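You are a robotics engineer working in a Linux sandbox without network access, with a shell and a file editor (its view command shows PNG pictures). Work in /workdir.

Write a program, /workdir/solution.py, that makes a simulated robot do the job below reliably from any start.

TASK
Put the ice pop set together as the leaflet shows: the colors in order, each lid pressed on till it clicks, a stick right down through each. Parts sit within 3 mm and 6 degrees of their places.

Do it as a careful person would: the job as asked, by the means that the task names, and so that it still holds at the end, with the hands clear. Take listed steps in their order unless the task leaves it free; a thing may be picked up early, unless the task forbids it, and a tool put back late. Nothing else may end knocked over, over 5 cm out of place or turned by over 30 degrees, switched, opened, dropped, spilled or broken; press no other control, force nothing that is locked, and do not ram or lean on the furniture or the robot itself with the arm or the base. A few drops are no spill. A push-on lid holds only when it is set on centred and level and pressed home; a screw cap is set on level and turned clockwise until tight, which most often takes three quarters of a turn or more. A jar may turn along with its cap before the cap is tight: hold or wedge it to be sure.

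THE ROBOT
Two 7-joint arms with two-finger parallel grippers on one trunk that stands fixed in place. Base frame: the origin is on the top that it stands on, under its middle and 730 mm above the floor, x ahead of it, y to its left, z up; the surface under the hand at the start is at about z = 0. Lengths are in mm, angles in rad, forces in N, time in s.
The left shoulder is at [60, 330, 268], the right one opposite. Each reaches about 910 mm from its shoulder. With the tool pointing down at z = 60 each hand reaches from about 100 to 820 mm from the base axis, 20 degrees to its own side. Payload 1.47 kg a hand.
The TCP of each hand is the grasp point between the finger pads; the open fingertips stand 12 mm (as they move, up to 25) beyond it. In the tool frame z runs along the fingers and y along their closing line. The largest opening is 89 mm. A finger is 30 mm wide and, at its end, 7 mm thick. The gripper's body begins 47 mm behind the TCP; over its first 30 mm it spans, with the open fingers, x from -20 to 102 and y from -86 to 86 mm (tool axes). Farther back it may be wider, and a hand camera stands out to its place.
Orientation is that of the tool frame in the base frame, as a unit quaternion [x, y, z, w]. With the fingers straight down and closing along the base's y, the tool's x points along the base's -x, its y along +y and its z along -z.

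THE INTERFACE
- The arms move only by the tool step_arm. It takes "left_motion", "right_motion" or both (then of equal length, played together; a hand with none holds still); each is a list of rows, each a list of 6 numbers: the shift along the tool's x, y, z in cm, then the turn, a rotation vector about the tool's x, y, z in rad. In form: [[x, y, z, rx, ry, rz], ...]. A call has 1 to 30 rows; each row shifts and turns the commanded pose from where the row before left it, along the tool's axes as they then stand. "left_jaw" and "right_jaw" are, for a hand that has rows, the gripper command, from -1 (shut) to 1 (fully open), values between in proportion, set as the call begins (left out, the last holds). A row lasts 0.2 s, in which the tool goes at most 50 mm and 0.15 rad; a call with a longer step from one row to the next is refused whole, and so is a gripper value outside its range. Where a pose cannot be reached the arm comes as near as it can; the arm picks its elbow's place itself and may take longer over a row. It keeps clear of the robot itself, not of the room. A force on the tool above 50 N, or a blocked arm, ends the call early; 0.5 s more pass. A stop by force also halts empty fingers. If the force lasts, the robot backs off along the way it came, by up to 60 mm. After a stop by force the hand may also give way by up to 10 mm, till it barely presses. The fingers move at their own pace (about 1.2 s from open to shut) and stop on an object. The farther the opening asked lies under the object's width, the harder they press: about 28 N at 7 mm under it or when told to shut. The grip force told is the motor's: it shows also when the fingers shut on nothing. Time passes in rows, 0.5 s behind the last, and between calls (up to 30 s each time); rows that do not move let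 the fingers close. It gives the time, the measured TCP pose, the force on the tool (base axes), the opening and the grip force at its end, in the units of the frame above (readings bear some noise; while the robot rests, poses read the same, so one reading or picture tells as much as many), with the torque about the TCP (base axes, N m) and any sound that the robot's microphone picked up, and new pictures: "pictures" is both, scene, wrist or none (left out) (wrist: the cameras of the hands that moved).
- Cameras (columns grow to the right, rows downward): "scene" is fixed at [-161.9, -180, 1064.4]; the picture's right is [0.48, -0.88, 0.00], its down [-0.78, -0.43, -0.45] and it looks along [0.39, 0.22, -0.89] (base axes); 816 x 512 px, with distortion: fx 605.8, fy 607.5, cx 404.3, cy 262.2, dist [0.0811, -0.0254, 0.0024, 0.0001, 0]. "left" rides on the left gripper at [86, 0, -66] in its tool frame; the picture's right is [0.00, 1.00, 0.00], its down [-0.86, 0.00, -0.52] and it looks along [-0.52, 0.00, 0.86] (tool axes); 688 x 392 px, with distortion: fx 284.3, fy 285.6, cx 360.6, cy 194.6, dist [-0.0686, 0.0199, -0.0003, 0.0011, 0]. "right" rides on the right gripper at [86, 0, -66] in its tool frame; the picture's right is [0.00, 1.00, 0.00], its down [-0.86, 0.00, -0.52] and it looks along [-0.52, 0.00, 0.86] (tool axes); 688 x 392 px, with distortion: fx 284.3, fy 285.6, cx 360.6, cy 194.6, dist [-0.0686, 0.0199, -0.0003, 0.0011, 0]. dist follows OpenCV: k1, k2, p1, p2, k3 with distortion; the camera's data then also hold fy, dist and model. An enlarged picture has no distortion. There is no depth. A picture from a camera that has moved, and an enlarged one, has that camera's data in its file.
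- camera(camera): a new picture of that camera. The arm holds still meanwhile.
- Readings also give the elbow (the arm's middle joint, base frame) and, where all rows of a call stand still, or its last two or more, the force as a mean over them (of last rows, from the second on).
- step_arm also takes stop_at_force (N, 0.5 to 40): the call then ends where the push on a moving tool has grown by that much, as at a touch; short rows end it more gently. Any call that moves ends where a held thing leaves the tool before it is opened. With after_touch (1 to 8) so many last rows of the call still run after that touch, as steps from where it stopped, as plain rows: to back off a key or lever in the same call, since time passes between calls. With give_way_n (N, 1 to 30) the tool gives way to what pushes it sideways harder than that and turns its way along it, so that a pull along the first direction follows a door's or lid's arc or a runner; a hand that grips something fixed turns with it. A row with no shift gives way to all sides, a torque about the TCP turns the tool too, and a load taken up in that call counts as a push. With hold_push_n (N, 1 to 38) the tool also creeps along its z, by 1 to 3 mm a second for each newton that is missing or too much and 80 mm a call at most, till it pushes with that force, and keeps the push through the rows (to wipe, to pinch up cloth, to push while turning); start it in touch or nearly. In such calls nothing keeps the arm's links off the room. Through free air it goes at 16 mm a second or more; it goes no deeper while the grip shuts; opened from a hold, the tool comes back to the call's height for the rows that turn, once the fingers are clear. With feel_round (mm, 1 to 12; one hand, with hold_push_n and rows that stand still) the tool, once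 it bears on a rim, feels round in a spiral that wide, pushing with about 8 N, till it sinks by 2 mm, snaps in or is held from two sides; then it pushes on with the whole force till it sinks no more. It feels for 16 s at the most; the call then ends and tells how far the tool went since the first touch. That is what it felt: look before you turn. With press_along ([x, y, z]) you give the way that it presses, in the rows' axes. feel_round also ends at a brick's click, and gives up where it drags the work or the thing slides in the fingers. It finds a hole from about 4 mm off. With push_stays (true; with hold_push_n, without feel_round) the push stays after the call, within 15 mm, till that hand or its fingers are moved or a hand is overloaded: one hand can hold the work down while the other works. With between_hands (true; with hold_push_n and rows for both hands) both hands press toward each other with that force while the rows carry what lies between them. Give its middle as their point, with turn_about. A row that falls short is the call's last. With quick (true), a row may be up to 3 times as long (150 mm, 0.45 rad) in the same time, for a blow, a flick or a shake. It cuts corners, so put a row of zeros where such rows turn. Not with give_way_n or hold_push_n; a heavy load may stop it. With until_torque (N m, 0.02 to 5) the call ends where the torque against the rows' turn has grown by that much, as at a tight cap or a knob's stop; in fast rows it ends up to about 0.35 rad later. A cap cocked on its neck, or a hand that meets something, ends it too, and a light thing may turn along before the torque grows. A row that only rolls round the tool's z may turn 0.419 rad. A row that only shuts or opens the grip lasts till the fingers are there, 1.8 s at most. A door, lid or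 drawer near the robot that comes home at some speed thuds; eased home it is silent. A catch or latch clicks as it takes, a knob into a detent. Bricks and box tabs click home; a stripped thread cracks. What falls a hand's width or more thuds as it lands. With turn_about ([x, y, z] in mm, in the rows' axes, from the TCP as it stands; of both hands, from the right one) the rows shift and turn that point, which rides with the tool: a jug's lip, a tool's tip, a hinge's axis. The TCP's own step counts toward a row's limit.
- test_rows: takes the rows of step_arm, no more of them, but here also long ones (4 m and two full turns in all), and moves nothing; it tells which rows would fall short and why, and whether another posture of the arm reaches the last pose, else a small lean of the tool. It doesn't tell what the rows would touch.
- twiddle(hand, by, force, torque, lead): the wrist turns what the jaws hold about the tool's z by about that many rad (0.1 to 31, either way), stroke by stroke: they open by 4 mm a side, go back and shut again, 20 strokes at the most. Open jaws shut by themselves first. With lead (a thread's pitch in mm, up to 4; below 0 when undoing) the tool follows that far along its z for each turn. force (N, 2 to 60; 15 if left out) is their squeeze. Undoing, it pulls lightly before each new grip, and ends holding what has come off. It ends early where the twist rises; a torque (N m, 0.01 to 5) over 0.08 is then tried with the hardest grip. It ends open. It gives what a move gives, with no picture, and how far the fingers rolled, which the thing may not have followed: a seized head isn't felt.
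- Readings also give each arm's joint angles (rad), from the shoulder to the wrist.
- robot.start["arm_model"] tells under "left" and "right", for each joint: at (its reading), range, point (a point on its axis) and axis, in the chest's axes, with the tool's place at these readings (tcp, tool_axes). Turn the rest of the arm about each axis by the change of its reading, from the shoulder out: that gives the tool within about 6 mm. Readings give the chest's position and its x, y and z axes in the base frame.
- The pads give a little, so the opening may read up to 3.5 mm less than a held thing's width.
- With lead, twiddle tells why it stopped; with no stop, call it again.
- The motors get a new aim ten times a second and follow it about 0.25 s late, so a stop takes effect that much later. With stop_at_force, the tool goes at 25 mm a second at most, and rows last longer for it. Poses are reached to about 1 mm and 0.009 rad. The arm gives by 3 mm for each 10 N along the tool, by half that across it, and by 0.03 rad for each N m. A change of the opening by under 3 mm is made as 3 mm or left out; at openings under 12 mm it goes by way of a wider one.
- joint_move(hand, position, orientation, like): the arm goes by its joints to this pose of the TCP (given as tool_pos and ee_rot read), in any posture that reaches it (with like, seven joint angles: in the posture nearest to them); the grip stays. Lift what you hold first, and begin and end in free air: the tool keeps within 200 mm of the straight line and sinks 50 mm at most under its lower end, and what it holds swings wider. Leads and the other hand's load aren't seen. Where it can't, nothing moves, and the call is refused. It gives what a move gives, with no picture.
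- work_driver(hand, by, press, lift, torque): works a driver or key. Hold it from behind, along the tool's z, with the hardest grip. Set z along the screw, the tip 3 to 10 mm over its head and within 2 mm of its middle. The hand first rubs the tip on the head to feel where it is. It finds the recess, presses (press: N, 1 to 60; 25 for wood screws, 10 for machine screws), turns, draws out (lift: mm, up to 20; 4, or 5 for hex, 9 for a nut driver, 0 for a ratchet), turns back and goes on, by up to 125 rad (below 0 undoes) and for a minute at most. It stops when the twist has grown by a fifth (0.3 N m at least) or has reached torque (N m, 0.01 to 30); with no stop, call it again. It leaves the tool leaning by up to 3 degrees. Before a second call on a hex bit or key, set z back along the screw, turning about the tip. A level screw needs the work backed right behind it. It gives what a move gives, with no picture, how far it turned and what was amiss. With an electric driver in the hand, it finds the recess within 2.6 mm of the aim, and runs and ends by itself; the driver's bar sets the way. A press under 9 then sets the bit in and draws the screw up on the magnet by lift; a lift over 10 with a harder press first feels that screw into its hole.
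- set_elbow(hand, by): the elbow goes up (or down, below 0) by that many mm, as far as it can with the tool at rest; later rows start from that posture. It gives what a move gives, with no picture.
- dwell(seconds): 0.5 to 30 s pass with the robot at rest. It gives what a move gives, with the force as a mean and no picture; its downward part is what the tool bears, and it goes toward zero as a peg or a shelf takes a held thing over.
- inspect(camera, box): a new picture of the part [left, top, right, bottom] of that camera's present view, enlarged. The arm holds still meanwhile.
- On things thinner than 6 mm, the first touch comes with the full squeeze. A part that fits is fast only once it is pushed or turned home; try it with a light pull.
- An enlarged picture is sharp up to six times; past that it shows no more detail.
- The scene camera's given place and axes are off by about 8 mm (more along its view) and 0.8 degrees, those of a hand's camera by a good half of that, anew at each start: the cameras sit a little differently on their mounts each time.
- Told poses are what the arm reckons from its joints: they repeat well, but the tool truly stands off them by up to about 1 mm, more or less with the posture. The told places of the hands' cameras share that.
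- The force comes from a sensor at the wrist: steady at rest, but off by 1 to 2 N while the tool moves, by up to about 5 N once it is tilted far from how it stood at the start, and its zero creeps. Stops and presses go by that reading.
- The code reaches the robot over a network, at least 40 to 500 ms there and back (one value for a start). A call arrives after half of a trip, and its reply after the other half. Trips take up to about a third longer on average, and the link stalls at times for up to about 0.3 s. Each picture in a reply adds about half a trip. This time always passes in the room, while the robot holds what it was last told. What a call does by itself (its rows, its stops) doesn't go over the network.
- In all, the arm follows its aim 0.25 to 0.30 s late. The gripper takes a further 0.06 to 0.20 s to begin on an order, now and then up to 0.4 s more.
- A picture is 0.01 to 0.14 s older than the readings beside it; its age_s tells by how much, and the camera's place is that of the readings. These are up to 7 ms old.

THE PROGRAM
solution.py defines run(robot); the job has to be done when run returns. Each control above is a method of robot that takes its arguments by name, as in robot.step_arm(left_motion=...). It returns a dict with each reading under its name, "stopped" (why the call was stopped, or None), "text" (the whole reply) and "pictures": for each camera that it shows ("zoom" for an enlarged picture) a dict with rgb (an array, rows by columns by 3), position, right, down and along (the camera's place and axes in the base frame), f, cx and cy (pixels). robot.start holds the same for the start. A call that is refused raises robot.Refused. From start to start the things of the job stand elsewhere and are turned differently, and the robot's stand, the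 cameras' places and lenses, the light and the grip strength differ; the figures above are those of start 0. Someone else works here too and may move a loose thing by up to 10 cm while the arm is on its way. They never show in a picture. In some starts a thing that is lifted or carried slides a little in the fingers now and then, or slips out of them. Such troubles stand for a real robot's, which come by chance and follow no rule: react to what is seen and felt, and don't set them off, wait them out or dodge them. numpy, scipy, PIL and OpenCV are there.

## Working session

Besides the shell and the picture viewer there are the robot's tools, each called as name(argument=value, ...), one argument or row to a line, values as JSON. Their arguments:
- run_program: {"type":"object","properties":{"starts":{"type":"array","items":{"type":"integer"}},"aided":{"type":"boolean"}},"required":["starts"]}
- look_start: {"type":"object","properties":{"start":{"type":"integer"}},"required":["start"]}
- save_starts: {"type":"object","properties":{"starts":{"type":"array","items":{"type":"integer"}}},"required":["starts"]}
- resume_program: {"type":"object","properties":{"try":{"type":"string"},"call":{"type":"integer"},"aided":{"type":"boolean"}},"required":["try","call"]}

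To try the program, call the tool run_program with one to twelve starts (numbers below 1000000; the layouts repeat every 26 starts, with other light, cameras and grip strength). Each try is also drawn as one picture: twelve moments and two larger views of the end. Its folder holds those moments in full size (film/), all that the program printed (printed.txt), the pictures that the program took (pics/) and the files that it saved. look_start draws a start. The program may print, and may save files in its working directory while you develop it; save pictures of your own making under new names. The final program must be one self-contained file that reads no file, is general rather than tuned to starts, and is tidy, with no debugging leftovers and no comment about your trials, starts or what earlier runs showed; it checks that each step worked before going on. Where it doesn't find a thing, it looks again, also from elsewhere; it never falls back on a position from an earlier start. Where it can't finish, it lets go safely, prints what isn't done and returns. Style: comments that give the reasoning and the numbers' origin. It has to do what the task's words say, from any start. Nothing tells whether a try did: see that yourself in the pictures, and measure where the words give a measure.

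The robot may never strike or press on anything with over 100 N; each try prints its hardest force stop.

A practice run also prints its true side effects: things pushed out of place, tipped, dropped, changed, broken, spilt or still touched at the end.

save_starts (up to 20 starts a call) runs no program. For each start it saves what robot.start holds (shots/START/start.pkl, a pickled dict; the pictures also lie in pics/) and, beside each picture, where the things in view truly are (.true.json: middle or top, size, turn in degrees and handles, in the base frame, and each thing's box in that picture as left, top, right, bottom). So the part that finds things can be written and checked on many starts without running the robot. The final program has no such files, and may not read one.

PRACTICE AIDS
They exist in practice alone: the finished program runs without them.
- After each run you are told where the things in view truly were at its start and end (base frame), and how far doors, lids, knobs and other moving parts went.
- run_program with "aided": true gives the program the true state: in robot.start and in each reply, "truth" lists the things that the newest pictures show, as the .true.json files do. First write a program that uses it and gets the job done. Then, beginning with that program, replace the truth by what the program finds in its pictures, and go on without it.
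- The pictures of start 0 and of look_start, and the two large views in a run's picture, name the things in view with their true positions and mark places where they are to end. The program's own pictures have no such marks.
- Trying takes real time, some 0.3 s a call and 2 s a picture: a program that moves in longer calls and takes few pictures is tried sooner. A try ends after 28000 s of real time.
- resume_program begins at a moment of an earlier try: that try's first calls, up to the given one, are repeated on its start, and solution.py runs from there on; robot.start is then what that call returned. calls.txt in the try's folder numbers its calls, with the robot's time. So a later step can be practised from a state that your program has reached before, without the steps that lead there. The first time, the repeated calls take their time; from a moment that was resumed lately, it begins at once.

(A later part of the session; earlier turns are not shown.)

```bash
cd /workdir && cat src/i_handling.py
```

```text
# ---------------------------------------------------------------------------------------------
# Handling: measuring a part and its seat, picking it up and setting it in
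# ---------------------------------------------------------------------------------------------

GOOD_FIT = 0.4          # share of a part's edge found in the picture; wrong places stay under 0.3
TOUCH = 5.0             # N; the force sensor errs by up to 3 N while the tool moves
SLIDE = 14.0            # the most that a part is taken to have slid down in the hand unseen
SIDEWAYS_GIVE = 0.15    # mm/N, the arm's give across the tool
# A part that meets the rim of its seat is tried again at these offsets, times the width of the range
# in which it goes in. They reach farthest along the hand's heading, where the camera judges worst.
PROBES = np.array([(0, 0, 0), (1, 0, 0), (-1, 0, 0), (0, 0.7, 0), (0, -0.7, 0), (2, 0, 0), (-2, 0, 0)])
CATCH = {STAND: 2.5, PLATE: 2.0, MOLD: 6.0, LID: 1.3, STICK: 3.0, POP: 6.0}


def landmarks(thing, near):
    """Points on the thing's edges; on a large thing only those close to that point."""
    loops = [loop for _, loop in thing.shape.marks] + [thing.shape.corners]
    points = carry(thing.pose, np.vstack(loops))
    if thing.shape.radius > 100:
        points = points[np.linalg.norm((points - near)[:, :2], axis=1) < 70]
    return points[::1 + len(points) // 60]


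def lowest_point(tool, gap):
    return finger_shape(gap).bottom(tool)


class Handler(Planner):
    """Moves one part at a time."""

    # Measuring ---------------------------------------------------------------------------------

    def visible(self, arm, pose, thing, points):
        """The share of these points of the thing that the camera sees with the tool at that pose."""
        view = arm.view.with_gap(arm.gap).from_tool(pose)
        if thing.shape is PLATE and unit(carry(inverse(thing.pose), view.eye))[2] < 0.25:
            return 0.0      # the edges that are fitted all lie on its top
        others = self.known(thing, arm.load) + self.fixed
        held = [arm.load.at(pose @ arm.load.grip)] if arm.load else []
        seen = view.sees(points, Solids(others + held), 6)
        # A stick has no outline against another.
        alike = Solids([other for other in self.sticks if other in others and thing.shape is STICK])
        return (seen & ~alike.hide(points, 2 * points - view.eye, margin=5)).mean()

    def backdrop(self, arm, pose):
        """The share of the load's outline that has bare table behind it with the tool at that pose."""
        eye = (pose @ TOOL_TO_CAMERA)[:3, 3]
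        corners = carry(pose @ arm.load.grip, arm.load.shape.corners[::3])
        points = np.linspace(corners, corners.mean(0), 3).reshape(-1, 3)
        ground = eye + (points - eye) * eye[2] / np.maximum(eye[2] - points[:, 2:], 40)
        hidden = Solids(self.known(arm.load) + self.fixed).hide(ground * (1, 1, 0), eye, 10, margin=12)
        return ((self.overhang(ground) == 0) & ~hidden).mean()

    def vantages(self, arm, pose, worth):
        """Takes the hand to the place near that pose that is worth the most, and then to two others
        if asked. The tool keeps its direction, so that the arm errs there much as at the pose."""
        heading = frame(yaw=yaw_of(pose) + 180)[:3, :3]
        shifts = grid((-100, -50, 0, 35, 70, 110), (0, -70, 70), (0, 50, 110))
        poses = np.array([shifted(pose, heading @ shift) for shift in shifts])
        joints, reached = self.reach(arm, poses)
        load = load_balls(arm.load.shape, arm.load.grip) if arm.load else ()
        clear = self.room(arm, arm.gap, load=load).clearance(joints)
        merits = np.full(len(poses), -np.inf)
        for k in np.flatnonzero(reached & (clear > 4)):
            merits[k] = worth(poses[k]) - np.linalg.norm(shifts[k]) / 700 - max(14 - clear[k], 0) / 40
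        for _ in range(3):
            best = merits.argmax()
            if not np.isfinite(merits[best]):
                return
            note("vantage", shifts[best], merits[best], clear[best])
            merits[np.linalg.norm(shifts - shifts[best], axis=1) < 60] = -np.inf
            try:
                self.go(arm, poses[best])
            except Blocked:
                continue
            yield

    def observe(self, arm, pose, thing, points):
        """Measures a resting thing from that pose, or from as near it as shows these points."""
        trouble = Blocked(f"the {arm.hand} hand cannot get a view of the {thing.name}")
        for _ in self.vantages(arm, pose, lambda tool: min(self.visible(arm, tool, thing, points), 0.85)):
            if self.measure_resting(arm, thing, points):
                return
            trouble = Missing(thing)
        raise trouble

    def measure(self, arm, thing, points, trials, about):
        """Fits the thing to an enlarged picture of these points; None if it is not there. A trial
        is (handicap, spread): one picture leaves some motions open, so an unlikely one has to fit
        clearly better."""
        view = self.zoom(arm, points, 12)
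        others = Solids(self.known(thing) + self.links(arm))
        # A part that has fallen into the tray lies in the rack's shade, and shows less of its edge.
        best, lead = None, GOOD_FIT - 0.1 * self.in_tray(thing)
        for handicap, spread in trials if view else ():
            if lead < 1 - handicap:
                keep_case(view, thing, self.known(thing), spread, about)
                pose, share = fit([view], thing, others, spread, about)
                if thing.shape is STICK:    # the block's grain passes for up to 0.7 of one, but is darker
                    share -= 0.35 * (1 - painted(view, thing.at(pose), others))
                note("measure", thing.name, "share", share, "pose", pose, "change", inverse(about) @ pose @ inverse(thing.pose) @ about)
                keep(view, thing.at(pose), self.known(thing))
                if share - handicap > lead:
                    best, lead = pose, share - handicap
        return best

    def measure_resting(self, arm, thing, points):
        """Measures a thing that rests on the table or in the rack, so that its height is known.
        Tells whether it is there."""
        standing = lean_of(thing.pose) < 10
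        turn = 1.0 if thing.shape.radius > 100 else 2.5 * (bool(thing.shape.period) or not standing)
        lean = 1.5 * (thing.shape is STICK and standing)        # sticks stand loosely in their holes
        about = frame(points[points[:, 2] > np.median(points[:, 2]) - 1].mean(0), yaw_of(thing.pose))
        # Upright, these show 0.65 of their edge or more; a stand that has tipped still passes for 0.45.
        more = 0.15 * (standing and thing.shape in (STAND, MOLD, LID))
        # The narrow trial is for faint edges next to strong ones, which draw the wide one away.
        trials = [(more, (4, 4, 0.3, lean, lean, turn)),
                  (more + 0.1, (1, 1, 0.3, lean / 2, lean / 2, turn / 2))]
        pose = self.measure(arm, thing, points, trials, about)
        # The plate's holes repeat, so a close look cannot tell how far it has been moved.
        if pose is None or (thing is self.plate and distance(pose, thing.pose) > 8):
            return False
        thing.pose = shifted(pose, (thing.pose[2, 3] - pose[2, 3]) * UP)
        return True

    def measure_load(self, arm, grip, near):
        """Finds how the part lies in the hand. The pads centre it and square it up between them,
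        but it can slide and swing along them, downward above all. Edges behind it would pass for
        its own, so it is held over bare table for that."""
        part = arm.load
        turn = 0.7 * bool(part.shape.period)
        swing = {PLATE: 0.6, STICK: 2.0}.get(part.shape, 1.0)
        drop = 0.5 if part.shape is STICK else 6.0      # a stick's slide looks like a swing; a touch tells
        trials = [(0, (0.8, 0.5, drop, 0.4, swing, turn)), (0.1, (3, 0.5, drop, 0.4, 4 * swing, turn)),
                  (0.15, (6, 0.5, 6, 0.4, 10 * swing, turn))]
        for _ in self.vantages(arm, near, lambda tool: self.backdrop(arm, tool)):
            self.check_load(arm, grip)
            pose = self.measure(arm, part, carry(part.pose, part.shape.corners), trials,
                                frame(carry(arm.pose, grip.pinch), yaw_of(arm.pose)))
            if pose is not None:
                part.pose, part.grip = pose, inverse(arm.pose) @ pose
                return
        raise Trouble(f"the {part.name} does not lie in the hand as it should")

    def check_load(self, arm, grip):
        if not grip.fits(arm.gap):
            raise Trouble(f"the {arm.hand} hand has no proper hold of the {arm.load.name}")

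    # Moving near things ------------------------------------------------------------------------

    def align(self, arm, pose):
        """Goes to the pose, and takes up what the arm falls short of it."""
        if not self.glide(arm, pose, stride=20.0, pause=2):
            raise Blocked(f"the {arm.hand} arm was stopped: {self.readings['stopped']}")
        if distance(arm.pose, pose) > 3 or angle_between(arm.pose, pose) > 2:
            raise Blocked(f"the {arm.hand} hand did not get to {np.round(pose[:3, 3])}")
        if np.linalg.norm(arm.pose[:2, 3] - pose[:2, 3]) > 0.7:
            self.glide(arm, pose, pause=2)

    def lower(self, arm, pose):
        """Straight down to the pose, or until it touches something; tells by how much it is short
        of the pose. A true touch stops the hand twice at the same height. The stop comes 0.3 s late,
        so the second try goes at half the pace."""
        height, stride = np.inf, 5.0
        while height - arm.pose[2, 3] > 1:
            height = arm.pose[2, 3]
            if self.glide(arm, pose, stride=stride, stop_at_force=TOUCH):
                break
            stride = 2.5
        return arm.pose[2, 3] - pose[2, 3]

    def raise_hand(self, arm, by, slant=0.0):
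        self.glide(arm, shifted(arm.pose, by * way_up(arm.pose, slant)), stride=15.0, pause=2)

    def press(self, arm, force):
        """Presses straight down until a click or that force, and eases off. The arm gives sideways
        under a load, which would drag the rack along, so the push grows in small steps, each of
        which takes that back."""
        def step(down):
            aim = shifted(line, (arm.pose[2, 3] - down - line[2, 3]) * UP)
            self.glide(arm, shifted(aim, SIDEWAYS_GIVE * (arm.force - zero) * (1, 1, 0)), pause=2)
            return (arm.force - zero)[2]

        line, zero = arm.pose, arm.force * (1, 1, 0)
        push = 0.0
        for _ in range(30):
            if self.clicked or push > force:
                break
            push = step(1.5)
        for _ in range(20):
            if push < 3:
                break
            push = step(-2.0)

    # Moving a part -----------------------------------------------------------------------------

    def grasp(self, part, plan, top):
        """Comes down on the part from above that height and shuts the jaws on it."""
        arm, grip, part.pose = plan.arm, plan.grip, plan.start
        hold = inverse(part.pose) @ plan.pick
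        tips = lowest_point(plan.pick, grip.width)
        over = top + 6 - tips
        hover = max(over + 30, CRUISE + 10 - tips)
        up = way_up(plan.pick, grip.slant)
        self.set_jaws(arm, grip.opening)
        self.observe(arm, shifted(plan.pick, hover * up), part, landmarks(part, part.middle))
        target = part.pose @ hold
        self.travel(arm, shifted(target, hover * up))
        if not self.can_glide(arm, target, shifted(target, CRUISE * up)):
            raise Blocked(f"the {arm.hand} hand cannot get down to the {part.name}")
        self.align(arm, shifted(target, over * up))
        # The last look comes from just above it: it may have been moved meanwhile.
        points = landmarks(part, part.middle)
        if self.visible(arm, arm.pose, part, points) > 0.4:
            if not self.measure_resting(arm, part, points):
                raise Missing(part)
            target = part.pose @ hold
            if distance(arm.pose, shifted(target, over * up)) > 2:
                self.align(arm, shifted(target, over * up))
        # A lying stick is so thin that the fingertips have to feel for what it lies on.
        feel = 2.0 * (part.shape is STICK and grip.lean > 0)
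        short = self.lower(arm, shifted(target, -feel * UP))
        if short > 2 + feel:
            raise Blocked(f"the fingers met something on their way down to the {part.name}")
        if feel and self.readings["stopped"]:
            self.raise_hand(arm, 0.8)
        self.glide(arm, gap=0, pause=2)
        if not grip.fits(arm.gap):
            self.glide(arm, gap=grip.opening, pause=2)
            raise Blocked(f"the fingers did not shut on the {part.name} as they should")
        part.grip = inverse(arm.pose) @ part.pose
        # Shutting has pushed it to the middle between the pads.
        part.grip[1, 3] -= carry(part.grip @ hold, grip.pinch)[1]

    def pick(self, part, plan):
        self.grasp(part, plan, part.shape.top(part.pose))
        plan.arm.load, part.former, part.seated = part, part.pose, False
        self.raise_hand(plan.arm, CRUISE, plan.grip.slant)
        part.base = None
        self.check_load(plan.arm, plan.grip)

    def seated_tool(self, arm, seat):
        """The tool's pose with its load in the seat, turned as little as its symmetry allows."""
        part = arm.load
        turn = yaw_of(inverse(seat.release) @ part.pose)
        if part.shape.period:
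            turn -= wrapped(turn, part.shape.period)
        return seat.release @ frame(yaw=turn) @ inverse(part.grip)

    def insert(self, part, plan, probes):
        """Measures the supports with the hand that brings the part, and sets the part in."""
        arm, seat = plan.arm, plan.seat
        above = shifted(plan.place, seat.rise * UP)
        for support in seat.supports:
            self.observe(arm, above, support, landmarks(support, seat.pose[:3, 3]))
        self.measure_load(arm, plan.grip, above)
        target = self.seated_tool(arm, seat)
        self.travel(arm, shifted(target, seat.rise * UP))
        if not self.can_glide(arm, target):
            raise Blocked(f"the {arm.hand} hand cannot take the {part.name} down")
        for offset in CATCH[part.shape] * PROBES[:probes if seat.supports else 1]:
            aim = shifted(target, carry(frame(yaw=yaw_of(target)), offset))
            self.align(arm, shifted(aim, (seat.depth + SLIDE) * UP))
            self.clicked = False    # the touch alone may already snap a lid on
            short = self.lower(arm, shifted(aim, -8 * UP)) - 8
            note("touch", part.name, "off", arm.pose[:3, 3] - target[:3, 3])
            self.check_load(arm, plan.grip)
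            # On a rim or a peg it stops at least 6 mm short; a stick, 58 mm.
            if -4 < short < (SLIDE if part.shape is STICK else 4):
                if part.shape is LID and seat.supports:
                    self.press(arm, 35)
                    if not self.clicked:
                        raise Misfit(f"the {part.name} did not click")
                return
            slide = short - seat.depth
            if -5 < slide <= 2.5:       # it is on the rim, or on the bevel inside that
                self.raise_hand(arm, 6)
                continue
            if part.shape is STICK and seat.supports and short > SLIDE:
                slide = self.sound(arm, shifted(aim, (seat.depth + LID_DECK - LID_TOP) * UP))
            elif slide < 0:
                break
            # It has slid down in the hand by that much, and needs another look.
            part.grip = inverse(arm.pose) @ shifted(part.pose, -slide * UP)
            break
        raise Misfit(f"the {part.name} does not go into its place")

    def sound(self, arm, level):
        """How far a stick has slid down in the hand. With the tool at that level its tip should
        meet the lid's deck, which it feels for 15 mm aside, between the chimney and the edge."""
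        beside = level @ frame((0, 15, 0))
        self.raise_hand(arm, max(level[2, 3] + 35 - arm.pose[2, 3], 15))
        self.align(arm, shifted(beside, (arm.pose[2, 3] - beside[2, 3]) * UP))
        slide = self.lower(arm, shifted(beside, -20 * UP)) - 20
        note("sound", slide)
        return slide * bool(self.readings["stopped"])

    def place(self, part, plan):
        arm, seat = plan.arm, plan.seat
        for probes in (1, 3, len(PROBES)):
            try:
                self.insert(part, plan, probes)
                break
            except (Misfit, Missing) as trouble:
                if probes == len(PROBES) or not arm.load:
                    raise
                note("TROUBLE in place", trouble)
                self.raise_load(arm, seat.pose[2, 3] + seat.rise)
                if isinstance(trouble, Missing):
                    self.find_again(trouble.thing)
                    plan = plan._replace(place=self.approach_seat(arm, plan.grip, part, seat)[1])
                    if plan.place is None or not (trouble.thing.seated or trouble.thing is self.tray):
                        raise Blocked(f"the {arm.hand} hand no longer reaches the place of the {part.name}")
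        self.let_go(arm, plan.grip.width + 10)
        part.pose = frame((*part.pose[:2, 3], seat.pose[2, 3]), yaw_of(part.pose), lean_of(seat.pose))
        if seat.supports:
            part.seated, part.base = True, self.tray
        points = landmarks(part, part.middle)
        if not (self.visible(arm, arm.pose, part, points) > 0.4 and self.measure_resting(arm, part, points)):
            self.observe(arm, arm.pose, part, points)
        note("placed", part.name, "off seat", inverse(seat.pose) @ part.pose, "in tray", inverse(self.tray.pose) @ part.pose)
        # One picture hardly tells how far away a stick is; once in its lid, it stands where that does.
        astray = seat.supports and distance(part.pose, seat.pose) > (20 if part.shape is STICK else 8)
        if astray or (seat.supports and part.shape is STICK):
            part.pose = seat.pose
        if astray:
            raise Missing(part)

    def raise_load(self, arm, level):
        """Straight up, until the load's lowest point is at that level."""
        self.raise_hand(arm, max(level - arm.load.shape.bottom(arm.load.pose), 0))

    def let_go(self, arm, gap, top=0.0):
        """Opens the jaws, and goes straight up until the fingers are clear of what they held."""
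        top = arm.load.shape.top(arm.load.pose) if arm.load else top
        arm.load = None
        self.glide(arm, gap=gap, pause=2)
        self.raise_hand(arm, max(max(top + 35, CRUISE + 10) - lowest_point(arm.pose, gap), 0))

    def put_aside(self, arm):
        """Sets the load down by feel, however it lies in the hand: on a free spot if the hand gets
        to one, else where it is."""
        part = arm.load
        self.raise_load(arm, RACK_TOP)
        height = arm.pose[2, 3] - part.shape.bottom(part.pose)
        room = self.room(arm, arm.gap + 20, floor=0.0)
        spots = self.free_spots(part, lean_of(part.pose) * (part.shape is not PLATE))
        for spot, turn in itertools.product(spots, (0, 180)):
            # The hand keeps its tilt, and turns the part as the spot has it.
            tool = frame(yaw=yaw_of(spot.pose) + turn - yaw_of(part.pose)) @ shifted(arm.pose, -part.middle)
            tool = shifted(tool, carry(spot.pose, part.shape.middle))
            tool[2, 3] = height
            joints, reached = self.reach(arm, [tool, shifted(tool, CRUISE * UP)])
            if reached.all() and room.clearance(joints, True).min() > 2:
                with contextlib.suppress(Blocked):
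                    self.go(arm, shifted(tool, CRUISE * UP))
                    break
        down = min(arm.pose[2, 3] - height + 25, lowest_point(arm.pose, arm.gap) - 2)
        self.lower(arm, shifted(arm.pose, -down * UP))
        self.let_go(arm, arm.gap + 20)
```

```bash
cd /workdir && cat src/a_geometry.py | sed -n 1,341p; cat src/z_dev.py tmp/main_final.py tmp/main_full.py
```

```text
"""Puts the ice pop set together: stands, rack plate, molds, lids, sticks, as on the leaflet.

Everything is found by fitting models of the parts to the hand cameras' pictures. The two arms
disagree by a millimetre or more, so the hand that carries a part also measures its seat.
Lengths are in mm, angles in degrees (joint angles in rad), poses are 4 x 4 matrices.
"""
import collections
import contextlib
import copy
import functools
import itertools

import cv2
import numpy as np
from scipy import ndimage
from scipy.sparse.csgraph import dijkstra
from scipy.spatial.transform import Rotation

HANDS = ("left", "right")
UP = np.array([0.0, 0.0, 1.0])


class Trouble(Exception):
    """A step did not work; the message says which."""


class Blocked(Trouble):
    """An arm did not get where it was sent."""


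class Refusal(Blocked):
    """The robot would not take a call; nothing has moved."""


class Misfit(Trouble):
    """A part, still in the hand, did not go home."""


class Missing(Trouble):
    """A thing is not where it was last seen."""

    def __init__(self, thing, how="is not where it was"):
        super().__init__(f"the {thing.name} {how}")
        self.thing = thing


class Dropped(Missing):
    """A part has left the hand."""


# ---------------------------------------------------------------------------------------------
# Frames
# ---------------------------------------------------------------------------------------------

def frame(at=(0, 0, 0), yaw=0.0, pitch=0.0, roll=0.0):
    pose = np.eye(4)
    pose[:3, :3] = Rotation.from_euler("ZYX", [yaw, pitch, roll], degrees=True).as_matrix()
    pose[:3, 3] = at
    return pose


def screw(step):
    """The pose of six numbers: a shift and a rotation vector."""
    pose = np.eye(4)
    pose[:3, :3] = Rotation.from_rotvec(step[3:], degrees=True).as_matrix()
    pose[:3, 3] = step[:3]
    return pose


def inverse(pose):
    return np.linalg.inv(pose)


def carry(pose, points):
    return np.asarray(points, float) @ pose[:3, :3].T + pose[:3, 3]


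def shifted(pose, by):
    return frame(by) @ pose


def yaw_of(pose):
    """Where the pose heads. Its y tells that, for y stays level when a part tips over."""
    return np.degrees(np.arctan2(-pose[0, 1], pose[1, 1]))


def lean_of(pose):
    """The angle between the pose's z and straight up."""
    return np.degrees(np.arccos(np.clip(pose[2, 2], -1, 1)))


def distance(a, b):
    return np.linalg.norm(a[:3, 3] - b[:3, 3])


def angle_between(a, b):
    return np.degrees(Rotation.from_matrix(a[:3, :3].T @ b[:3, :3]).magnitude())


def wrapped(angle, period=360.0):
    return (angle + period / 2) % period - period / 2


def unit(vectors):
    return vectors / np.maximum(np.linalg.norm(vectors, axis=-1, keepdims=True), 1e-9)


def grid(*axes):
    return np.array(list(itertools.product(*axes)), float)


def tool_down(at, yaw=0.0, tilt=0.0):
    """Fingers down. At yaw 0 the camera is on the -x side; at tilt 31 it looks straight down."""
    return frame(at, yaw, 180.0 + tilt)


# ---------------------------------------------------------------------------------------------
# Shapes: unions of convex pieces, for outlines in pictures and for clearance
# ---------------------------------------------------------------------------------------------

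class Piece:
    """A convex piece: its corners, and what encloses it: a box of these half sizes, grown
    sideways by radius and then to all sides by padding."""

    def __init__(self, corners, middle, half, radius=0.0, padding=0.0):
        self.corners = np.array(corners, float)
        self.middle = np.array(middle, float)
        self.size = np.array([*half, radius, padding], float)


def box(x, y, z):
    spans = np.array([x, y, z], float)
    return Piece(grid(*spans), spans.mean(1), abs(np.diff(spans))[:, 0] / 2)


def ring(radius, z, centre=(0, 0), count=40):
    turn = np.arange(count) * 2 * np.pi / count
    return np.c_[centre[0] + radius * np.cos(turn), centre[1] + radius * np.sin(turn),
                 np.full(count, float(z))]


def lathe(*profile, centre=(0, 0)):
    """A turned piece from a convex profile of (radius, z)."""
    radii, heights = np.array(profile, float).T
    return Piece(np.vstack([ring(r, z, centre) for r, z in profile]),
                 (*centre, (heights.min() + heights.max()) / 2),
                 (0, 0, np.ptp(heights) / 2), radii.max())


def outline(x, y, z):
    """A level rectangle, counter-clockwise from above."""
    return np.array([[x[0], y[0], z], [x[1], y[0], z], [x[1], y[1], z], [x[0], y[1], z]], float)


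class Shape:
    """pieces make the silhouette; marks are (paint, loop): level loops of edges inside it,
    with that paint to their left as seen from above; holes are loops that one sees through.
    The paint "any" stands for a change of colour either way."""

    def __init__(self, pieces, marks=(), holes=(), period=0.0, silhouette="own", blind=None, lit=None,
                 solid=None):
        self.pieces, self.marks, self.holes = pieces, marks, holes
        self.solid = solid or pieces    # what is in the way, where that is less than the pieces
        self.period = period            # it looks the same after this turn; 0 if it is round
        self.silhouette = silhouette    # the paint within the silhouette; None if it is of no use
        self.blind = blind              # tells which edge points cannot be trusted
        self.lit = lit                  # the part of it that shows its paint even in the shade
        self.corners = np.vstack([piece.corners for piece in pieces])
        self.low, self.high = self.corners.min(0), self.corners.max(0)
        self.middle = (self.low + self.high) / 2
        self.radius = np.linalg.norm(self.corners - self.middle, axis=1).max()

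    def bottom(self, pose):
        return carry(pose, self.corners)[:, 2].min()

    def top(self, pose):
        return carry(pose, self.corners)[:, 2].max()

    def lying(self, lean):
        """Its pose on the table, with its middle over the origin, when it leans so toward +x."""
        pose = frame(pitch=lean)
        return shifted(pose, -np.r_[carry(pose, self.middle)[:2], self.bottom(pose)])


class Thing:
    """A part or a piece of the room."""

    def __init__(self, name, shape, paint=None, pose=None):
        self.name, self.shape, self.paint, self.pose = name, shape, paint, pose
        self.grip = None        # its pose in the tool while a hand holds it
        self.base = None        # the tray or block that it stands in
        self.offset = None      # its pose in that base, while the base is looked for
        self.former = None      # its pose before it was picked up or missed
        self.seated = False

    def at(self, pose):
        return Thing(self.name, self.shape, self.paint, pose)

    @property
    def middle(self):
        return carry(self.pose, self.shape.middle)


def capsule(start, end, radius):
    """A thing with round ends between two points."""
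    length = np.linalg.norm(np.subtract(end, start))
    ball = [(radius * np.cos(a), radius * np.sin(a)) for a in np.radians([0, 40, 75])]
    corners = [ring(r, z, count=10) for r, h in ball for z in (-h, length + h)]
    corners += [ring(radius, z, count=10) for z in np.arange(60, length, 60)]
    pose = frame(start)
    pose[:3, :3] = Rotation.align_vectors([np.subtract(end, start)], [UP])[0].as_matrix()
    piece = Piece(np.vstack(corners), (0, 0, length / 2), (0, 0, length / 2), padding=radius)
    return Thing("robot", Shape([piece]), pose=pose)


class Solids:
    """The prisms round the pieces of some things; tells how far points are from them."""

    def __init__(self, things):
        self.things = things
        pieces = [(thing.pose, piece) for thing in things for piece in thing.shape.solid]
        self.poses = np.array([pose for pose, _ in pieces]).reshape(-1, 4, 4)
        self.middles = np.array([carry(pose, piece.middle) for pose, piece in pieces]).reshape(-1, 3)
        self.sizes = np.array([piece.size for _, piece in pieces]).reshape(-1, 5)
        halves = self.sizes[:, :3] + self.sizes[:, 3:4] * (1, 1, 0) + self.sizes[:, 4:]
        self.extents = (abs(self.poses[:, :3, :3]) @ halves[..., None])[..., 0]

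    def distance(self, points, within=60.0):
        """Distances beyond within are told as within; inside a prism they are below zero."""
        flat = points.reshape(-1, 3)
        nearest = np.full(len(flat), float(within))
        columns = np.ascontiguousarray(flat.T)
        lows, highs = self.middles - self.extents - within, self.middles + self.extents + within
        for k in np.flatnonzero((lows < flat.max(0)).all(1) & (highs > flat.min(0)).all(1)):
            near = np.flatnonzero(((columns > lows[k, :, None]) & (columns < highs[k, :, None])).all(0))
            x, y, z = (abs((flat[near] - self.middles[k]) @ self.poses[k, :3, :3]) - self.sizes[k, :3]).T
            side = (np.hypot(np.maximum(x, 0), np.maximum(y, 0))
                    + np.minimum(np.maximum(x, y), 0) - self.sizes[k, 3])
            gap = (np.hypot(np.maximum(side, 0), np.maximum(z, 0))
                   + np.minimum(np.maximum(side, z), 0) - self.sizes[k, 4])
            nearest[near] = np.minimum(nearest[near], gap)
        return nearest.reshape(points.shape[:-1])

    def hide(self, points, eye, step=4.0, margin=1.5):
        """Whether the way from each point to the eye is blocked, or nearly so."""
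        if not len(points):
            return np.zeros(0, bool)
        ways = eye - points
        lengths = np.linalg.norm(ways, axis=1)[:, None]
        along = np.minimum(np.arange(step + 1, lengths.max(), step), lengths - 20) / lengths
        return (self.distance(points[:, None] + along[..., None] * ways[:, None], margin + 2) < margin).any(1)


# The parts' sizes come from enlarged pictures of them, taken from several sides. Each has its
# origin in the middle of its underside. The tray's white strip is on its -y side, so along its
# +x the colours follow as the leaflet's view from above shows them.
COLOURS = ("red", "orange", "yellow", "green", "purple")
PITCH = 50.0                    # between the molds
SOCKET_X, PEG_Y = 138.0, 17.0   # the stands' places in the tray, their pegs' places on them
TRAY_FLOOR, SOCKET_TOP = 4.0, 18.0
STAND_TOP, PEG_TOP = 68.0, 82.0
PLATE_TOP = 10.0
MOLD_FLOOR, COLLAR_UNDERSIDE, COLLAR_TOP, MOLD_TOP = 4.0, 62.0, 66.0, 80.0
LID_DECK, LID_TOP = 12.0, 24.0
LID_ON_MOLD = 71.0              # the height of a clicked lid's edge on its mold
STICK_LENGTH, STICK_PITCH = 135.0, 36.0
BLOCK_TOP, BLOCK_HOLE_FLOOR = 30.0, 5.0

STRIP = outline((-100, 100), (-45.5, -33.5), TRAY_FLOOR + 0.4)
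STRIP_AND_LABELS = Shape([box((-160, 160), (-50, -33), (0, 12))])
SOCKETS = [box((x - 13.5, x + 13.5), (-31.5, 31.5), (TRAY_FLOOR, SOCKET_TOP)) for x in (-SOCKET_X, SOCKET_X)]
TRAY = Shape([box((-160, 160), (-50, 50), (0, 12))] + SOCKETS,
             marks=[("white", STRIP)], holes=[STRIP], period=360,
             solid=[box((-160, 160), (-50, 50), (0, TRAY_FLOOR))] + SOCKETS
             + [box((-160, 160), (side * 46, side * 50), (0, 12)) for side in (-1, 1)]
             + [box((side * 156, side * 160), (-50, 50), (0, 12)) for side in (-1, 1)],
             # The rim may hide the strip's outer edge, and white labels cover the wall beside it.
             blind=lambda p: (p[:, 1] < -43) & (p[:, 2] < 11) & ((p[:, 2] > 1) | (abs(p[:, 0]) > 96)))
STAND = Shape([box((-10, 10), (-28, 28), (0, 16)), box((-6, 6), (-28, 28), (16, STAND_TOP))]
              + [lathe((3.5, STAND_TOP), (3.5, 80.8), (2.3, PEG_TOP), centre=(0, y))
                 for y in (-PEG_Y, PEG_Y)],
              # In the shade its white sides take the colour of whatever they face.
              marks=[("any", outline((-5.9, 5.9), (-27.9, 27.9), STAND_TOP)),
                     ("any", outline((-9.9, 9.9), (-27.9, 27.9), 16))]
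              + [("any", ring(2.3, PEG_TOP, (0, y), 16)) for y in (-PEG_Y, PEG_Y)],
              period=180, silhouette="any", lit=Shape([box((-6, 6), (-28, 28), (STAND_TOP, STAND_TOP + 1))]))
PLATE_HOLES = ([ring(18.23, PLATE_TOP, (PITCH * i, 0))[::-1] for i in range(-2, 3)]
               + [ring(4.2, PLATE_TOP, (x, y), 16)[::-1]
                  for x in (-SOCKET_X, SOCKET_X) for y in (-PEG_Y, PEG_Y)])
PLATE = Shape([box((-150, 150), (-28, 28), (0, PLATE_TOP))],
              marks=[("white", loop) for loop in
                     PLATE_HOLES + [outline((-150, 150), (-28.1, 28.1), PLATE_TOP)]],
              holes=PLATE_HOLES[:5], period=180, silhouette=None)
MOLD = Shape([lathe((13.2, 0), (18.15, COLLAR_UNDERSIDE)),
              lathe((21.5, COLLAR_UNDERSIDE), (21.5, COLLAR_TOP)),
              lathe((18.5, COLLAR_TOP), (18.5, 79), (17.5, MOLD_TOP))],
             marks=[("light", ring(14.95, MOLD_TOP)[::-1])])
LID = Shape([lathe((22.15, 0), (22.15, LID_DECK)), lathe((8, LID_DECK), (8, LID_TOP))],
            marks=[("light", ring(3.5, 22, count=20)[::-1])])
STICK = Shape([lathe((2.4, 0), (3, 0.6), (3, STICK_LENGTH - 0.6), (2.4, STICK_LENGTH))],
              silhouette="any")
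# A mold with its lid on, and with the room for a stick, which it may or may not have.
POP = Shape(MOLD.pieces[:2] + [lathe(*((radius, LID_ON_MOLD + z) for z in span)) for radius, span in
                               ((22.15, (0, LID_DECK)), (8, (LID_DECK, LID_TOP)))]
            + [lathe((3, LID_ON_MOLD + LID_TOP), (3, MOLD_FLOOR + STICK_LENGTH))],
            blind=lambda p: (p[:, 2] > LID_ON_MOLD + LID_DECK) & (np.hypot(p[:, 0], p[:, 1]) < 4))
BLOCK = Shape([box((-93, 93), (-30, 30), (0, BLOCK_TOP))], period=180)
# The leaflet lies on a wedge, 420 wide and 303 up its slope, which leans toward its frame's +x.
BOARD_LEAN = 30.0
BOARD = Shape([Piece([(x, y, z) for y in (-210, 210) for x, z in ((0, 0), (0, 303), (170, 98))],
                     (85, 0, 151.5), (85, 210, 151.5))], period=360, silhouette="any",
              lit=Shape([box((0, 1), (-210, 210), (0, 303))]))

# The leans at which a fallen part comes to rest on the table, as follows from its shape: a stand on
# its foot and top, a mold on its base and collar, a lid on its deck and chimney; or upside down.
FALLEN = {STAND: [94.4], PLATE: [], MOLD: [82.4, 180], LID: [140, 180], STICK: [90], POP: []}


def restated(shape, pose, reverse=False):
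    """The same place, told so that a round part's y is level. A stick or the plate is the same
    end for end; it is told with its z upward, or with reverse the other way round."""
    if shape in (STICK, PLATE) and (lean_of(pose) > 90) != reverse:
        pose = pose @ frame(2 * shape.middle, roll=180)
    if not shape.period and 3 < lean_of(pose) < 177:
        pose = frame(pose[:3, 3], np.degrees(np.arctan2(pose[1, 2], pose[0, 2])), lean_of(pose))
    return pose


def fingertip_reach(gap):
    """How far the fingertips stand beyond the TCP: they swing on links 55 mm long."""
    return np.sqrt(55.0 ** 2 - (gap / 2 - 9.0) ** 2) - 30.0


def finger_shape(gap):
    """Pads, their backs, knuckles and links, in the tool frame."""
    tip = fingertip_reach(gap)
    return Shape([box((-wide, wide), (side * (gap / 2 + inner), side * (gap / 2 + outer)),
                      (tip - start, tip - end))
                  for side in (-1, 1) for wide, inner, outer, start, end in
                  ((15, 0, 7, 40, 0), (10, 5, 12, 45, 14), (13, 0, 17, 58, 39),
                   (13, -4, 32, 75, 53))])


# DEV
import pickle, time, builtins, warnings
warnings.filterwarnings('ignore',message='Gimbal')
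LOG=open('log.txt','w')
def log(*a): builtins.print(*a,file=LOG,flush=True)
def note(*args):
    out=[]
    for a in args:
        if isinstance(a,np.ndarray) and a.shape==(4,4):
            out.append(str(np.round(np.r_[a[:3,3],Rotation.from_matrix(a[:3,:3]).as_euler('ZYX',degrees=True)],1).tolist()))
        elif isinstance(a,(np.ndarray,tuple)): out.append(str(np.round(np.array(a,float),2).tolist()))
        elif isinstance(a,(float,np.floating)): out.append('%.2f'%a)
        else: out.append(str(a))
    log(*out)
class Spy:
    def __init__(s,robot):
        s.r=robot; s.start=robot.start; s.Refused=robot.Refused; s.n=0
    def __getattr__(s,name):
        def f(**k):
            try: r=getattr(s.r,name)(**k)
            except s.r.Refused as e:
                s.n+=1; log('   #%d REFUSED'%s.n,name,{a:np.round(b,2).tolist() if isinstance(b,list) else b for a,b in k.items() if 'motion' not in a},e); raise
            s.n+=1
            if name=='test_rows': return r
            extra=[l[:120] for l in r['text'].split('\n') if l and not l.startswith('stopped') and not l.startswith(('left_','right_','chest','time_s','truth')) and 'joints allow' not in l]
            h=k.get('hand') or k.get('camera') or ('left' if 'left_motion' in k else 'right')
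            if name in('step_arm','joint_move'):
                log('   #%d t=%.1f %s %s'%(s.n,r['time_s'],name[:5],h[0]),r[h+'_tool_pos'],'F',r[h+'_contact_force'],'gap',r[h+'_finger_gap'],'q',np.round(r[h+'_joint angles'],2).tolist(),{a:b for a,b in k.items() if a not in('hand','position','orientation','like') and 'motion' not in a} or '',(r['stopped'] or '')[:75],extra or '')
            elif name in('camera','inspect'): log('   #%d'%s.n,name,h,k.get('box',''))
            return r
        return f
import os
KEPT=[0]
def keep(view,thing,others):
    KEPT[0]+=1; os.makedirs('fits',exist_ok=True)
    im=np.clip(view.rgb*view.gray,0,255).astype(np.uint8)[:,:,::-1].copy(); raw=im.copy()
    e=Edges(view,thing,Solids(others+view.robot))
    if len(e.points):
        e.match(thing.pose,3); m=e.misses(thing.pose); p=view.project(carry(thing.pose,e.points))
        for q,w,mm in zip(p,e.weight,m):
            cv2.circle(im,tuple(np.rint(q*16).astype(int)),14,(0,255,0) if w>.5 and abs(mm)<0.8+0.2*view.scale_at(thing.middle) else ((0,255,255) if w>.5 else (255,0,255)),-1,cv2.LINE_AA,4)
    cv2.putText(im,'%d %s'%(KEPT[0],thing.name),(5,20),0,.7,(255,255,255),2)
    cv2.imwrite('fits/%03d.jpg'%KEPT[0],im); log('      fit picture',KEPT[0])
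def keep_case(view,thing,others,spread,about):
    os.makedirs('cases',exist_ok=True)
    pickle.dump(dict(n=KEPT[0]+1,f=view.focal[0],told=view.told,mount=view.arm.mount,gap=view.arm.gap,gray=view.gray,thing=(thing.name,thing.pose),others=[(t.name,t.pose) for t in others],spread=spread,about=about,held=thing is view.arm.load),open('cases/%03d.pkl'%(KEPT[0]+1),'wb'))
def state_of(w):
    return dict(things=[(t.name,t.pose,t.seated) for t in w.things],more=[(t.base and w.things.index(t.base),t.former) for t in w.things],stands=[w.things.index(s) for s in w.stands],mounts=[a.mount for a in w.arms],sides=w.sides,start=w.dev_start,n=w.robot.n,readings={k:v for k,v in w.readings.items() if k!='pictures'})
def checkpoint(w,name):
    pickle.dump(state_of(w),open('cp_%03d.pkl'%w.robot.n,'wb')); log('CHECKPOINT',w.robot.n,name,'t',w.readings['time_s'],'cpu %.0f'%time.process_time())
def restore(cls,robot,path):
    S=pickle.load(open(path,'rb')); spy=Spy(robot); spy.start=dict(S['start']); spy.start.update(robot.start); spy.start.update(S['readings']); spy.n=S['n']
    w=cls(spy); w.dev_start=S['start']; w.sides=S['sides']
    for t,(n,p,s) in zip(w.things,S['things']): t.pose,t.seated=p,s
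    for t in w.things:
        if t.seated: t.base=w.tray
    for t,(b,f) in zip(w.things,S.get('more',[])): t.base,t.former=b and w.things[b],f
    w.floor=85
    w.stands=[w.things[k] for k in S['stands']]
    for a,m in zip(w.arms,S['mounts']): a.mount=m
    for a in w.arms: w.look(a)
    return w
def truth_in_tray(robot):
    T=[]
    for c in ('scene','left','right'):
        r=robot.camera(camera=c)['truth']; T+=r if isinstance(r,list) else r['things']
    T={(t['name'],tuple(t['centre'])):t for t in T}
    tray=[t for t in T.values() if t['name']=='drip tray'][0]; F=inverse(frame(tray['centre'],tray['yaw']))
    out=[]
    for (n,c),t in sorted(T.items()):
        p=carry(F,c); pitch=138 if 'stand' in n else 50
        if abs(p[1])<20 and n!='drip tray' and 'stick' not in n: out.append('%s(%.1f %.1f)'%(n[:3]+n[-3],p[0]-pitch*round(p[0]/pitch),p[1]))
    log('TRUTH tray',tray['centre'],tray['yaw'],*out)


def run(robot):
    job = Assembly(robot)
    try:
        job.find_everything()
        job.assemble()
    except Trouble as trouble:
        print(f"Not finished: {trouble}.")
        parts = [*job.stands, job.plate, *job.molds, *job.lids, *job.sticks]
        print("Not in place:", ", ".join(part.name for part in parts if not part.seated) or "none")
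    finally:
        job.withdraw()
def run(robot):
    import traceback
    w=Assembly(Spy(robot)); w.dev_start={k:v for k,v in robot.start.items() if k!='pictures'}
    keepv=[]; look=w.look
    def look2(arm):
        v=look(arm); keepv.append((w.robot.n,arm.hand,dict((k,x) for k,x in w.readings.items() if k not in('pictures',)))); return v
    w.look=look2
    try:
        try: w.find_everything()
        finally: pickle.dump(dict(keep=keepv,start=w.dev_start,sides=w.sides,things=[(th.name,th.pose) for th in w.things],mounts=[a.mount for a in w.arms]),open('survey.pkl','wb'))
        checkpoint(w,'survey')
        w.assemble(); w.withdraw()
    except Exception:
        log(traceback.format_exc()); print(traceback.format_exc()[-300:])
```

```bash
cd /workdir && cat src/g_survey.py
```

```text
# ---------------------------------------------------------------------------------------------
# Finding the set
# ---------------------------------------------------------------------------------------------

HEADROOM = 330.0        # a hand this high clears the leaflet, the tallest thing on the table
RACK_TOP = 160.0        # of the sticks in the finished set
FOUND = 0.32            # support: a thing in plain view has 0.5 or more, a lit patch about 0.2
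SURE = 0.72             # support and share of the edge together; a look-alike gets up to 0.67


class Survey(Workplace):
    """Knows the parts of the set and finds them on the table."""

    def __init__(self, robot):
        super().__init__(robot)
        self.board = Thing("leaflet", BOARD, "paper")
        self.tray = Thing("tray", TRAY, "teal")
        self.block = Thing("stick block", BLOCK, "brown")
        self.plate = Thing("rack plate", PLATE, "white")
        self.stands = [Thing("stand", STAND, "white") for _ in range(2)]
        self.molds = [Thing(colour + " mold", MOLD, colour) for colour in COLOURS]
        self.lids = [Thing(colour + " lid", LID, colour) for colour in COLOURS]
        self.sticks = [Thing("stick", STICK, "wood") for _ in COLOURS]
        for k, stick in enumerate(self.sticks):
            stick.base, stick.offset = self.block, frame((STICK_PITCH * (k - 2), 0, BLOCK_HOLE_FLOOR))
        # Large things come first: once found, they no longer confuse the search for the others.
        self.things = [self.board, self.tray, self.block, *self.sticks, self.plate, *self.molds,
                       *self.lids, *self.stands]
        self.cells = grid(range(-240, 900, 60), range(-780, 781, 60), [20])     # where things may be

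    def find_everything(self):
        views = []
        for arm in self.arms:
            picture = self.robot.start["pictures"][arm.hand]
            arm.view = View(picture, arm.mount, arm.gap, robot=self.links(arm), arm=arm)
            views.append(arm.view)
        for arm in self.arms:
            self.glide(arm, shifted(arm.pose, max(HEADROOM + 30 - arm.pose[2, 3], 0) * UP), gap=LOOKING_GAP,
                       pause=5)
            views.append(self.look(arm))
        self.sides = find_table(views)
        self.floor = HEADROOM - 50      # until the leaflet is found, it might be anywhere
        interest = np.ones(len(self.cells))
        for arm in self.arms:
            views += self.look_further(interest, [arm], 4)
            self.sides = find_table(views) or self.sides
        views = views[2:]
        self.identify(views, self.things)
        self.search(views, interest, [self.board, self.tray, self.plate])
        self.floor = STICK_LENGTH + 10
        for arm in self.arms[::-1]:
            self.calibrate(arm)
        # The same pictures show more once the cameras' true places are known.
        for view in views:
            view.remount(view.arm.mount)
        for thing in self.things:
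            thing.pose = None
        self.search(views, interest, self.things)
        self.floor = 0.0

    def look_further(self, interest, arms, count=1):
        """Takes those pictures from above that show the most of the table's cells of interest,
        and lowers the interest in what they show."""
        shoulders = np.array([arm.kinematics.shoulder for arm in self.arms])
        wanted = np.linalg.norm(self.cells[:, None, :2] - shoulders[:, :2], axis=2).min(1) < 780
        wanted &= self.overhang(self.cells) == 0
        fixed = Solids(self.fixed + [self.board] * (self.board.pose is not None))
        options, shows = [], []
        for arm in arms:
            foot = arm.kinematics.shoulder * (1, 1, 0)
            bearings = np.sign(foot[1]) * np.arange(-120, 91, 15)
            poses = [tool_down(carry(frame(foot, bearing), (radius, 0, HEADROOM + 45)), bearing + turn, 31)
                     for bearing in bearings for radius in (260, 400, 540) for turn in (90, 180, 270)]
            for pose, joints in zip(*self.stations(arm, poses)):
                if pose[1, 3] * np.sign(foot[1]) > -120:      # the far side is the other arm's
                    view = arm.view.from_tool(pose)
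                    shown = unit(self.cells - view.eye)[:, 2] ** 4 * wanted
                    shown[shown < 0.1] = 0
                    shown[shown > 0] *= view.sees(self.cells[shown > 0], fixed, 50)
                    options.append((arm, pose, joints))
                    shows.append(shown)
        chosen = []
        while options and len(chosen) < count:
            chosen.append((np.array(shows) @ interest).argmax())
            interest *= 1 - 0.8 * shows[chosen[-1]]
            shows[chosen[-1]] = 0 * interest
        views = []
        for arm, pose, _ in sorted((options[k] for k in chosen),
                                   key=lambda option: abs(option[2][0] - 2.5)):
            try:
                self.go(arm, pose)
            except Blocked:
                continue
            if arm.gap > LOOKING_GAP + 5:
                self.set_jaws(arm, LOOKING_GAP)
            views.append(self.look(arm))
        return views

    def search(self, views, interest, things):
        """Looks for those of the things that have no pose, in more pictures if need be."""
        for attempt in range(7):
            # A thing in the shade never shows clearly, so less is asked once more has been seen.
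            for place in self.identify(views, things, SURE - 0.06 * attempt):
                interest += 0.3 * self.around(place)
            missing = [thing.name for thing in things if thing.pose is None]
            if not missing:
                return
            if attempt < 6:
                views += self.look_further(interest, [arm for arm in self.arms if not arm.load], 2)
        raise Trouble("not found: " + ", ".join(missing))

    def find_again(self, thing):
        """Looks for a thing that has been moved or dropped, first near where it was. One that
        stood in the tray or the block may have gone along with that."""
        interest = 0.02 + self.around(thing.middle)
        floor, self.floor = self.floor, RACK_TOP + 10
        try:
            views = self.look_further(interest, [arm for arm in self.arms if not arm.load], 3)
            for sought in filter(None, (thing.base, thing)):
                if sought is not thing and self.confirm(views, sought):
                    continue
                group = [sought] + [rider for rider in self.things if rider.base is sought]
                before = [member.pose for member in group]
                for member, pose in zip(group, before):
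                    member.pose, member.former, member.offset = None, pose, inverse(before[0]) @ pose
                try:
                    self.search(views, interest, [sought])
                    if sought.shape in FALLEN:
                        self.look_closely(sought)
                finally:
                    # What stands where it stood, in the tray or the block, keeps its finer measure.
                    moved = sought.pose is not None and (
                        (sought is thing and not thing.base) or distance(sought.pose, before[0]) > 6
                        or lean_of(sought.pose) > 10)
                    for member, pose in zip(group, before) if not moved else ():
                        member.pose = pose
                if moved:
                    sought.base, sought.seated = None, False
                    return
        finally:
            self.floor = floor

    def confirm(self, views, thing):
        """Whether the views show the thing where it is thought to be."""
        pose, share = fit(views, thing, Solids(self.known(thing)), (3, 3, 0, 0, 0, 1))
        note("confirm", thing.name, share, pose)
        return share > 0.35 and distance(pose, thing.pose) < 6

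    def look_closely(self, part):
        """Enlarged pictures from several sides tell better how a fallen part lies."""
        for arm in sorted(self.arms, key=lambda arm: np.linalg.norm(arm.kinematics.shoulder - part.middle)):
            if not arm.load and (views := self.circle(arm, part)):
                part.former, part.pose = part.pose, None
                self.identify(views, [part])
                part.pose = part.former if part.pose is None else part.pose
                return

    def in_tray(self, part):
        """Whether the part has fallen into the tray or against it."""
        return (part.shape in FALLEN and part.former is not None and not part.seated
                and Solids([self.tray]).distance(part.middle) < 30)

    def around(self, place):
        """A weight for each cell, which falls off beyond the 100 mm that things get moved by."""
        return np.exp(-(np.linalg.norm((self.cells - place)[:, :2], axis=1) / 130) ** 2)

    def overhang(self, points, margin=0.0):
        """How far the points are beyond the table's edges, less that margin; 0 over the table."""
        beyond = np.maximum(np.linalg.norm(points[..., :2], axis=-1) - 1000, 0)
        for normal, place, seen in self.sides:
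            beyond = np.maximum(beyond, points @ normal - place + (margin if seen else -300))
        return beyond

    def identify(self, views, things, sure=SURE):
        """Gives those of the things a pose that the views show well enough. Returns the places
        where they show one faintly."""
        doubtful = []
        for thing in things:
            if thing.pose is not None:
                continue
            astray = thing.former is not None and thing.shape in FALLEN
            leans = [BOARD_LEAN if thing is self.board else 0] * (thing.shape is not STICK)
            leans += FALLEN[thing.shape] if astray else []
            search = Search(views, thing, self.known(thing), self.overhang)
            guesses = [(*search.on_the_table(lean), False) for lean in leans]
            if astray:
                guesses.append((*search.anywhere(), True))
                if thing.shape is STAND:        # it also rests on its narrow side
                    guesses.append((*search.on_the_table(90, -90), False))
            lead, pose, _ = max(guesses, key=lambda guess: guess[0], default=(0, None, False))
            score, share = 0 if pose is None else search.support(pose), 0
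            if score > FOUND:
                # Between silhouettes that fit alike, the edges decide.
                close = [guess for guess in guesses if guess[1] is not None and guess[0] > lead - 0.12]
                if thing.shape in (STAND, MOLD):
                    close += [(*search.end_for_end(pose, propped), propped)
                              for _, pose, propped in close if 45 < lean_of(pose) < 135]
                fits = [(overlap, *self.refine(views, thing, pose, not propped))
                        for overlap, pose, propped in close]
                note("fits", *[x for f in fits for x in f])
                _, pose, share = max(fits, key=lambda each: each[0] + 0.25 * each[2])
            if score > FOUND and score + share > sure:
                thing.pose = pose
                note("identify", thing.name, round(score, 2), round(float(share), 2), thing.pose)
            elif score > FOUND / 2:
                note("not identified", thing.name, round(score, 2), pose)
                doubtful.append(thing.at(pose).middle)
            if thing in (self.tray, self.block) and thing.pose is not None:
                if thing.former is not None and thing.pose[:3, 0] @ thing.former[:3, 0] < 0:
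                    thing.pose = thing.pose @ frame(yaw=180)
                for rider in self.things:
                    if rider.base is thing:
                        rider.pose = thing.pose @ rider.offset
        return doubtful

    def refine(self, views, thing, pose, resting):
        """(pose, share) from the thing's edges, for a pose from its silhouette."""
        astray = thing.former is not None and thing.shape in FALLEN
        found, others = thing.at(pose), Solids(self.known(thing))
        about = frame(found.middle, yaw_of(pose))
        turn = 3 * (bool(thing.shape.period) or astray)
        pose, share = fit(views, found, others, (4, 4, 0, 0, 0, turn), about)
        balls = load_balls(thing.shape, pose)
        alone = (Solids(others.things + self.fixed).distance(balls[:, :3]) > balls[:, 3] + 8).all()
        if astray and not (alone and resting):
            # A silhouette hardly shows whether one side rests on the tray's rim; the edges do.
            levers = carry(inverse(about) @ found.pose, thing.shape.corners)
            turns = [min(np.degrees(5 / np.linalg.norm(np.delete(levers, k, 1), axis=1).max()), 10)
                     for k in range(3)]
            free = fit(views, found, others, (3, 3, 4, *turns), about)
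            if free[1] > share + 0.12 * resting:
                pose, share = free
        lowest = thing.shape.bottom(pose)
        if astray and (alone or lowest < 0):
            pose = shifted(pose, -lowest * UP)
        return restated(thing.shape, pose), share

    def circle(self, arm, thing):
        """Enlarged pictures of a thing, with what stands in it, from up to four unlike sides;
        none if the hand cannot get to three."""
        if arm.gap > LOOKING_GAP + 5:
            self.set_jaws(arm, LOOKING_GAP)
        group = [thing] + [rider for rider in self.things if rider.base is thing]
        corners = np.vstack([carry(member.pose, member.shape.corners) for member in group])
        poses = []
        for yaw, tilt, reach in itertools.product(range(0, 360, 20), (0, 25), (200, 260, 340)):
            camera = tool_down((0, 0, 0), yaw, tilt) @ TOOL_TO_CAMERA
            # The fingers are below the picture's middle, so the part goes above it.
            poses.append(tool_down(corners.mean(0) - carry(camera, (0, -0.2 * reach, reach)), yaw, tilt))
        poses, joints = self.stations(arm, poses)
        others = Solids(self.known(*group) + self.fixed)
        points = carry(thing.pose, grid(*(np.linspace(low, high, 3 + int((high - low) / 35))[1:-1]
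                                          for low, high in zip(thing.shape.low, thing.shape.high))))
        view = arm.view.with_gap(arm.gap)
        merit = np.array([view.from_tool(pose).sees(points, others, 8).mean() for pose in poses])
        merit = (merit > 0.6) * (merit - poses[:, 2, 3] / 1000)
        turns = Rotation.from_matrix(poses[:, :3, :3]) if len(poses) else []
        chosen, unlike = [], np.ones(len(poses))
        while len(chosen) < 4 and (merit * unlike > 0.1).any():
            chosen.append((merit * unlike).argmax())
            unlike = np.minimum(unlike, (turns * turns[int(chosen[-1])].inv()).magnitude() / np.pi)
        views = []
        for k in sorted(chosen, key=lambda k: joints[k, 6]) if len(chosen) > 2 else ():
            try:
                self.go(arm, poses[k])
            except Blocked:
                continue
            views += filter(None, [self.zoom(arm, corners, 15)])
        return views if len(views) > 2 else []

    def calibrate(self, arm):
        """Finds where the camera truly sits, from pictures of one part from unlike sides. The
        plate's long crisp edges serve best; the tray does where the plate is hard to get at."""
        for thing in (self.plate, self.tray, self.plate, self.tray):
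            if views := self.circle(arm, thing):
                pose, share, mount = fit(views, thing, Solids(self.known(thing) + self.fixed),
                                         (10, 10, 0.7, 0.1, 0.1, 2), mount=arm.mount)
                note("calibrate", arm.hand, thing.name, len(views), round(float(share), 2), pose, mount)
                if share > 0.6:
                    arm.mount, thing.pose = mount, pose
                    return
        raise Trouble(f"the {arm.hand} camera could not be calibrated")
```

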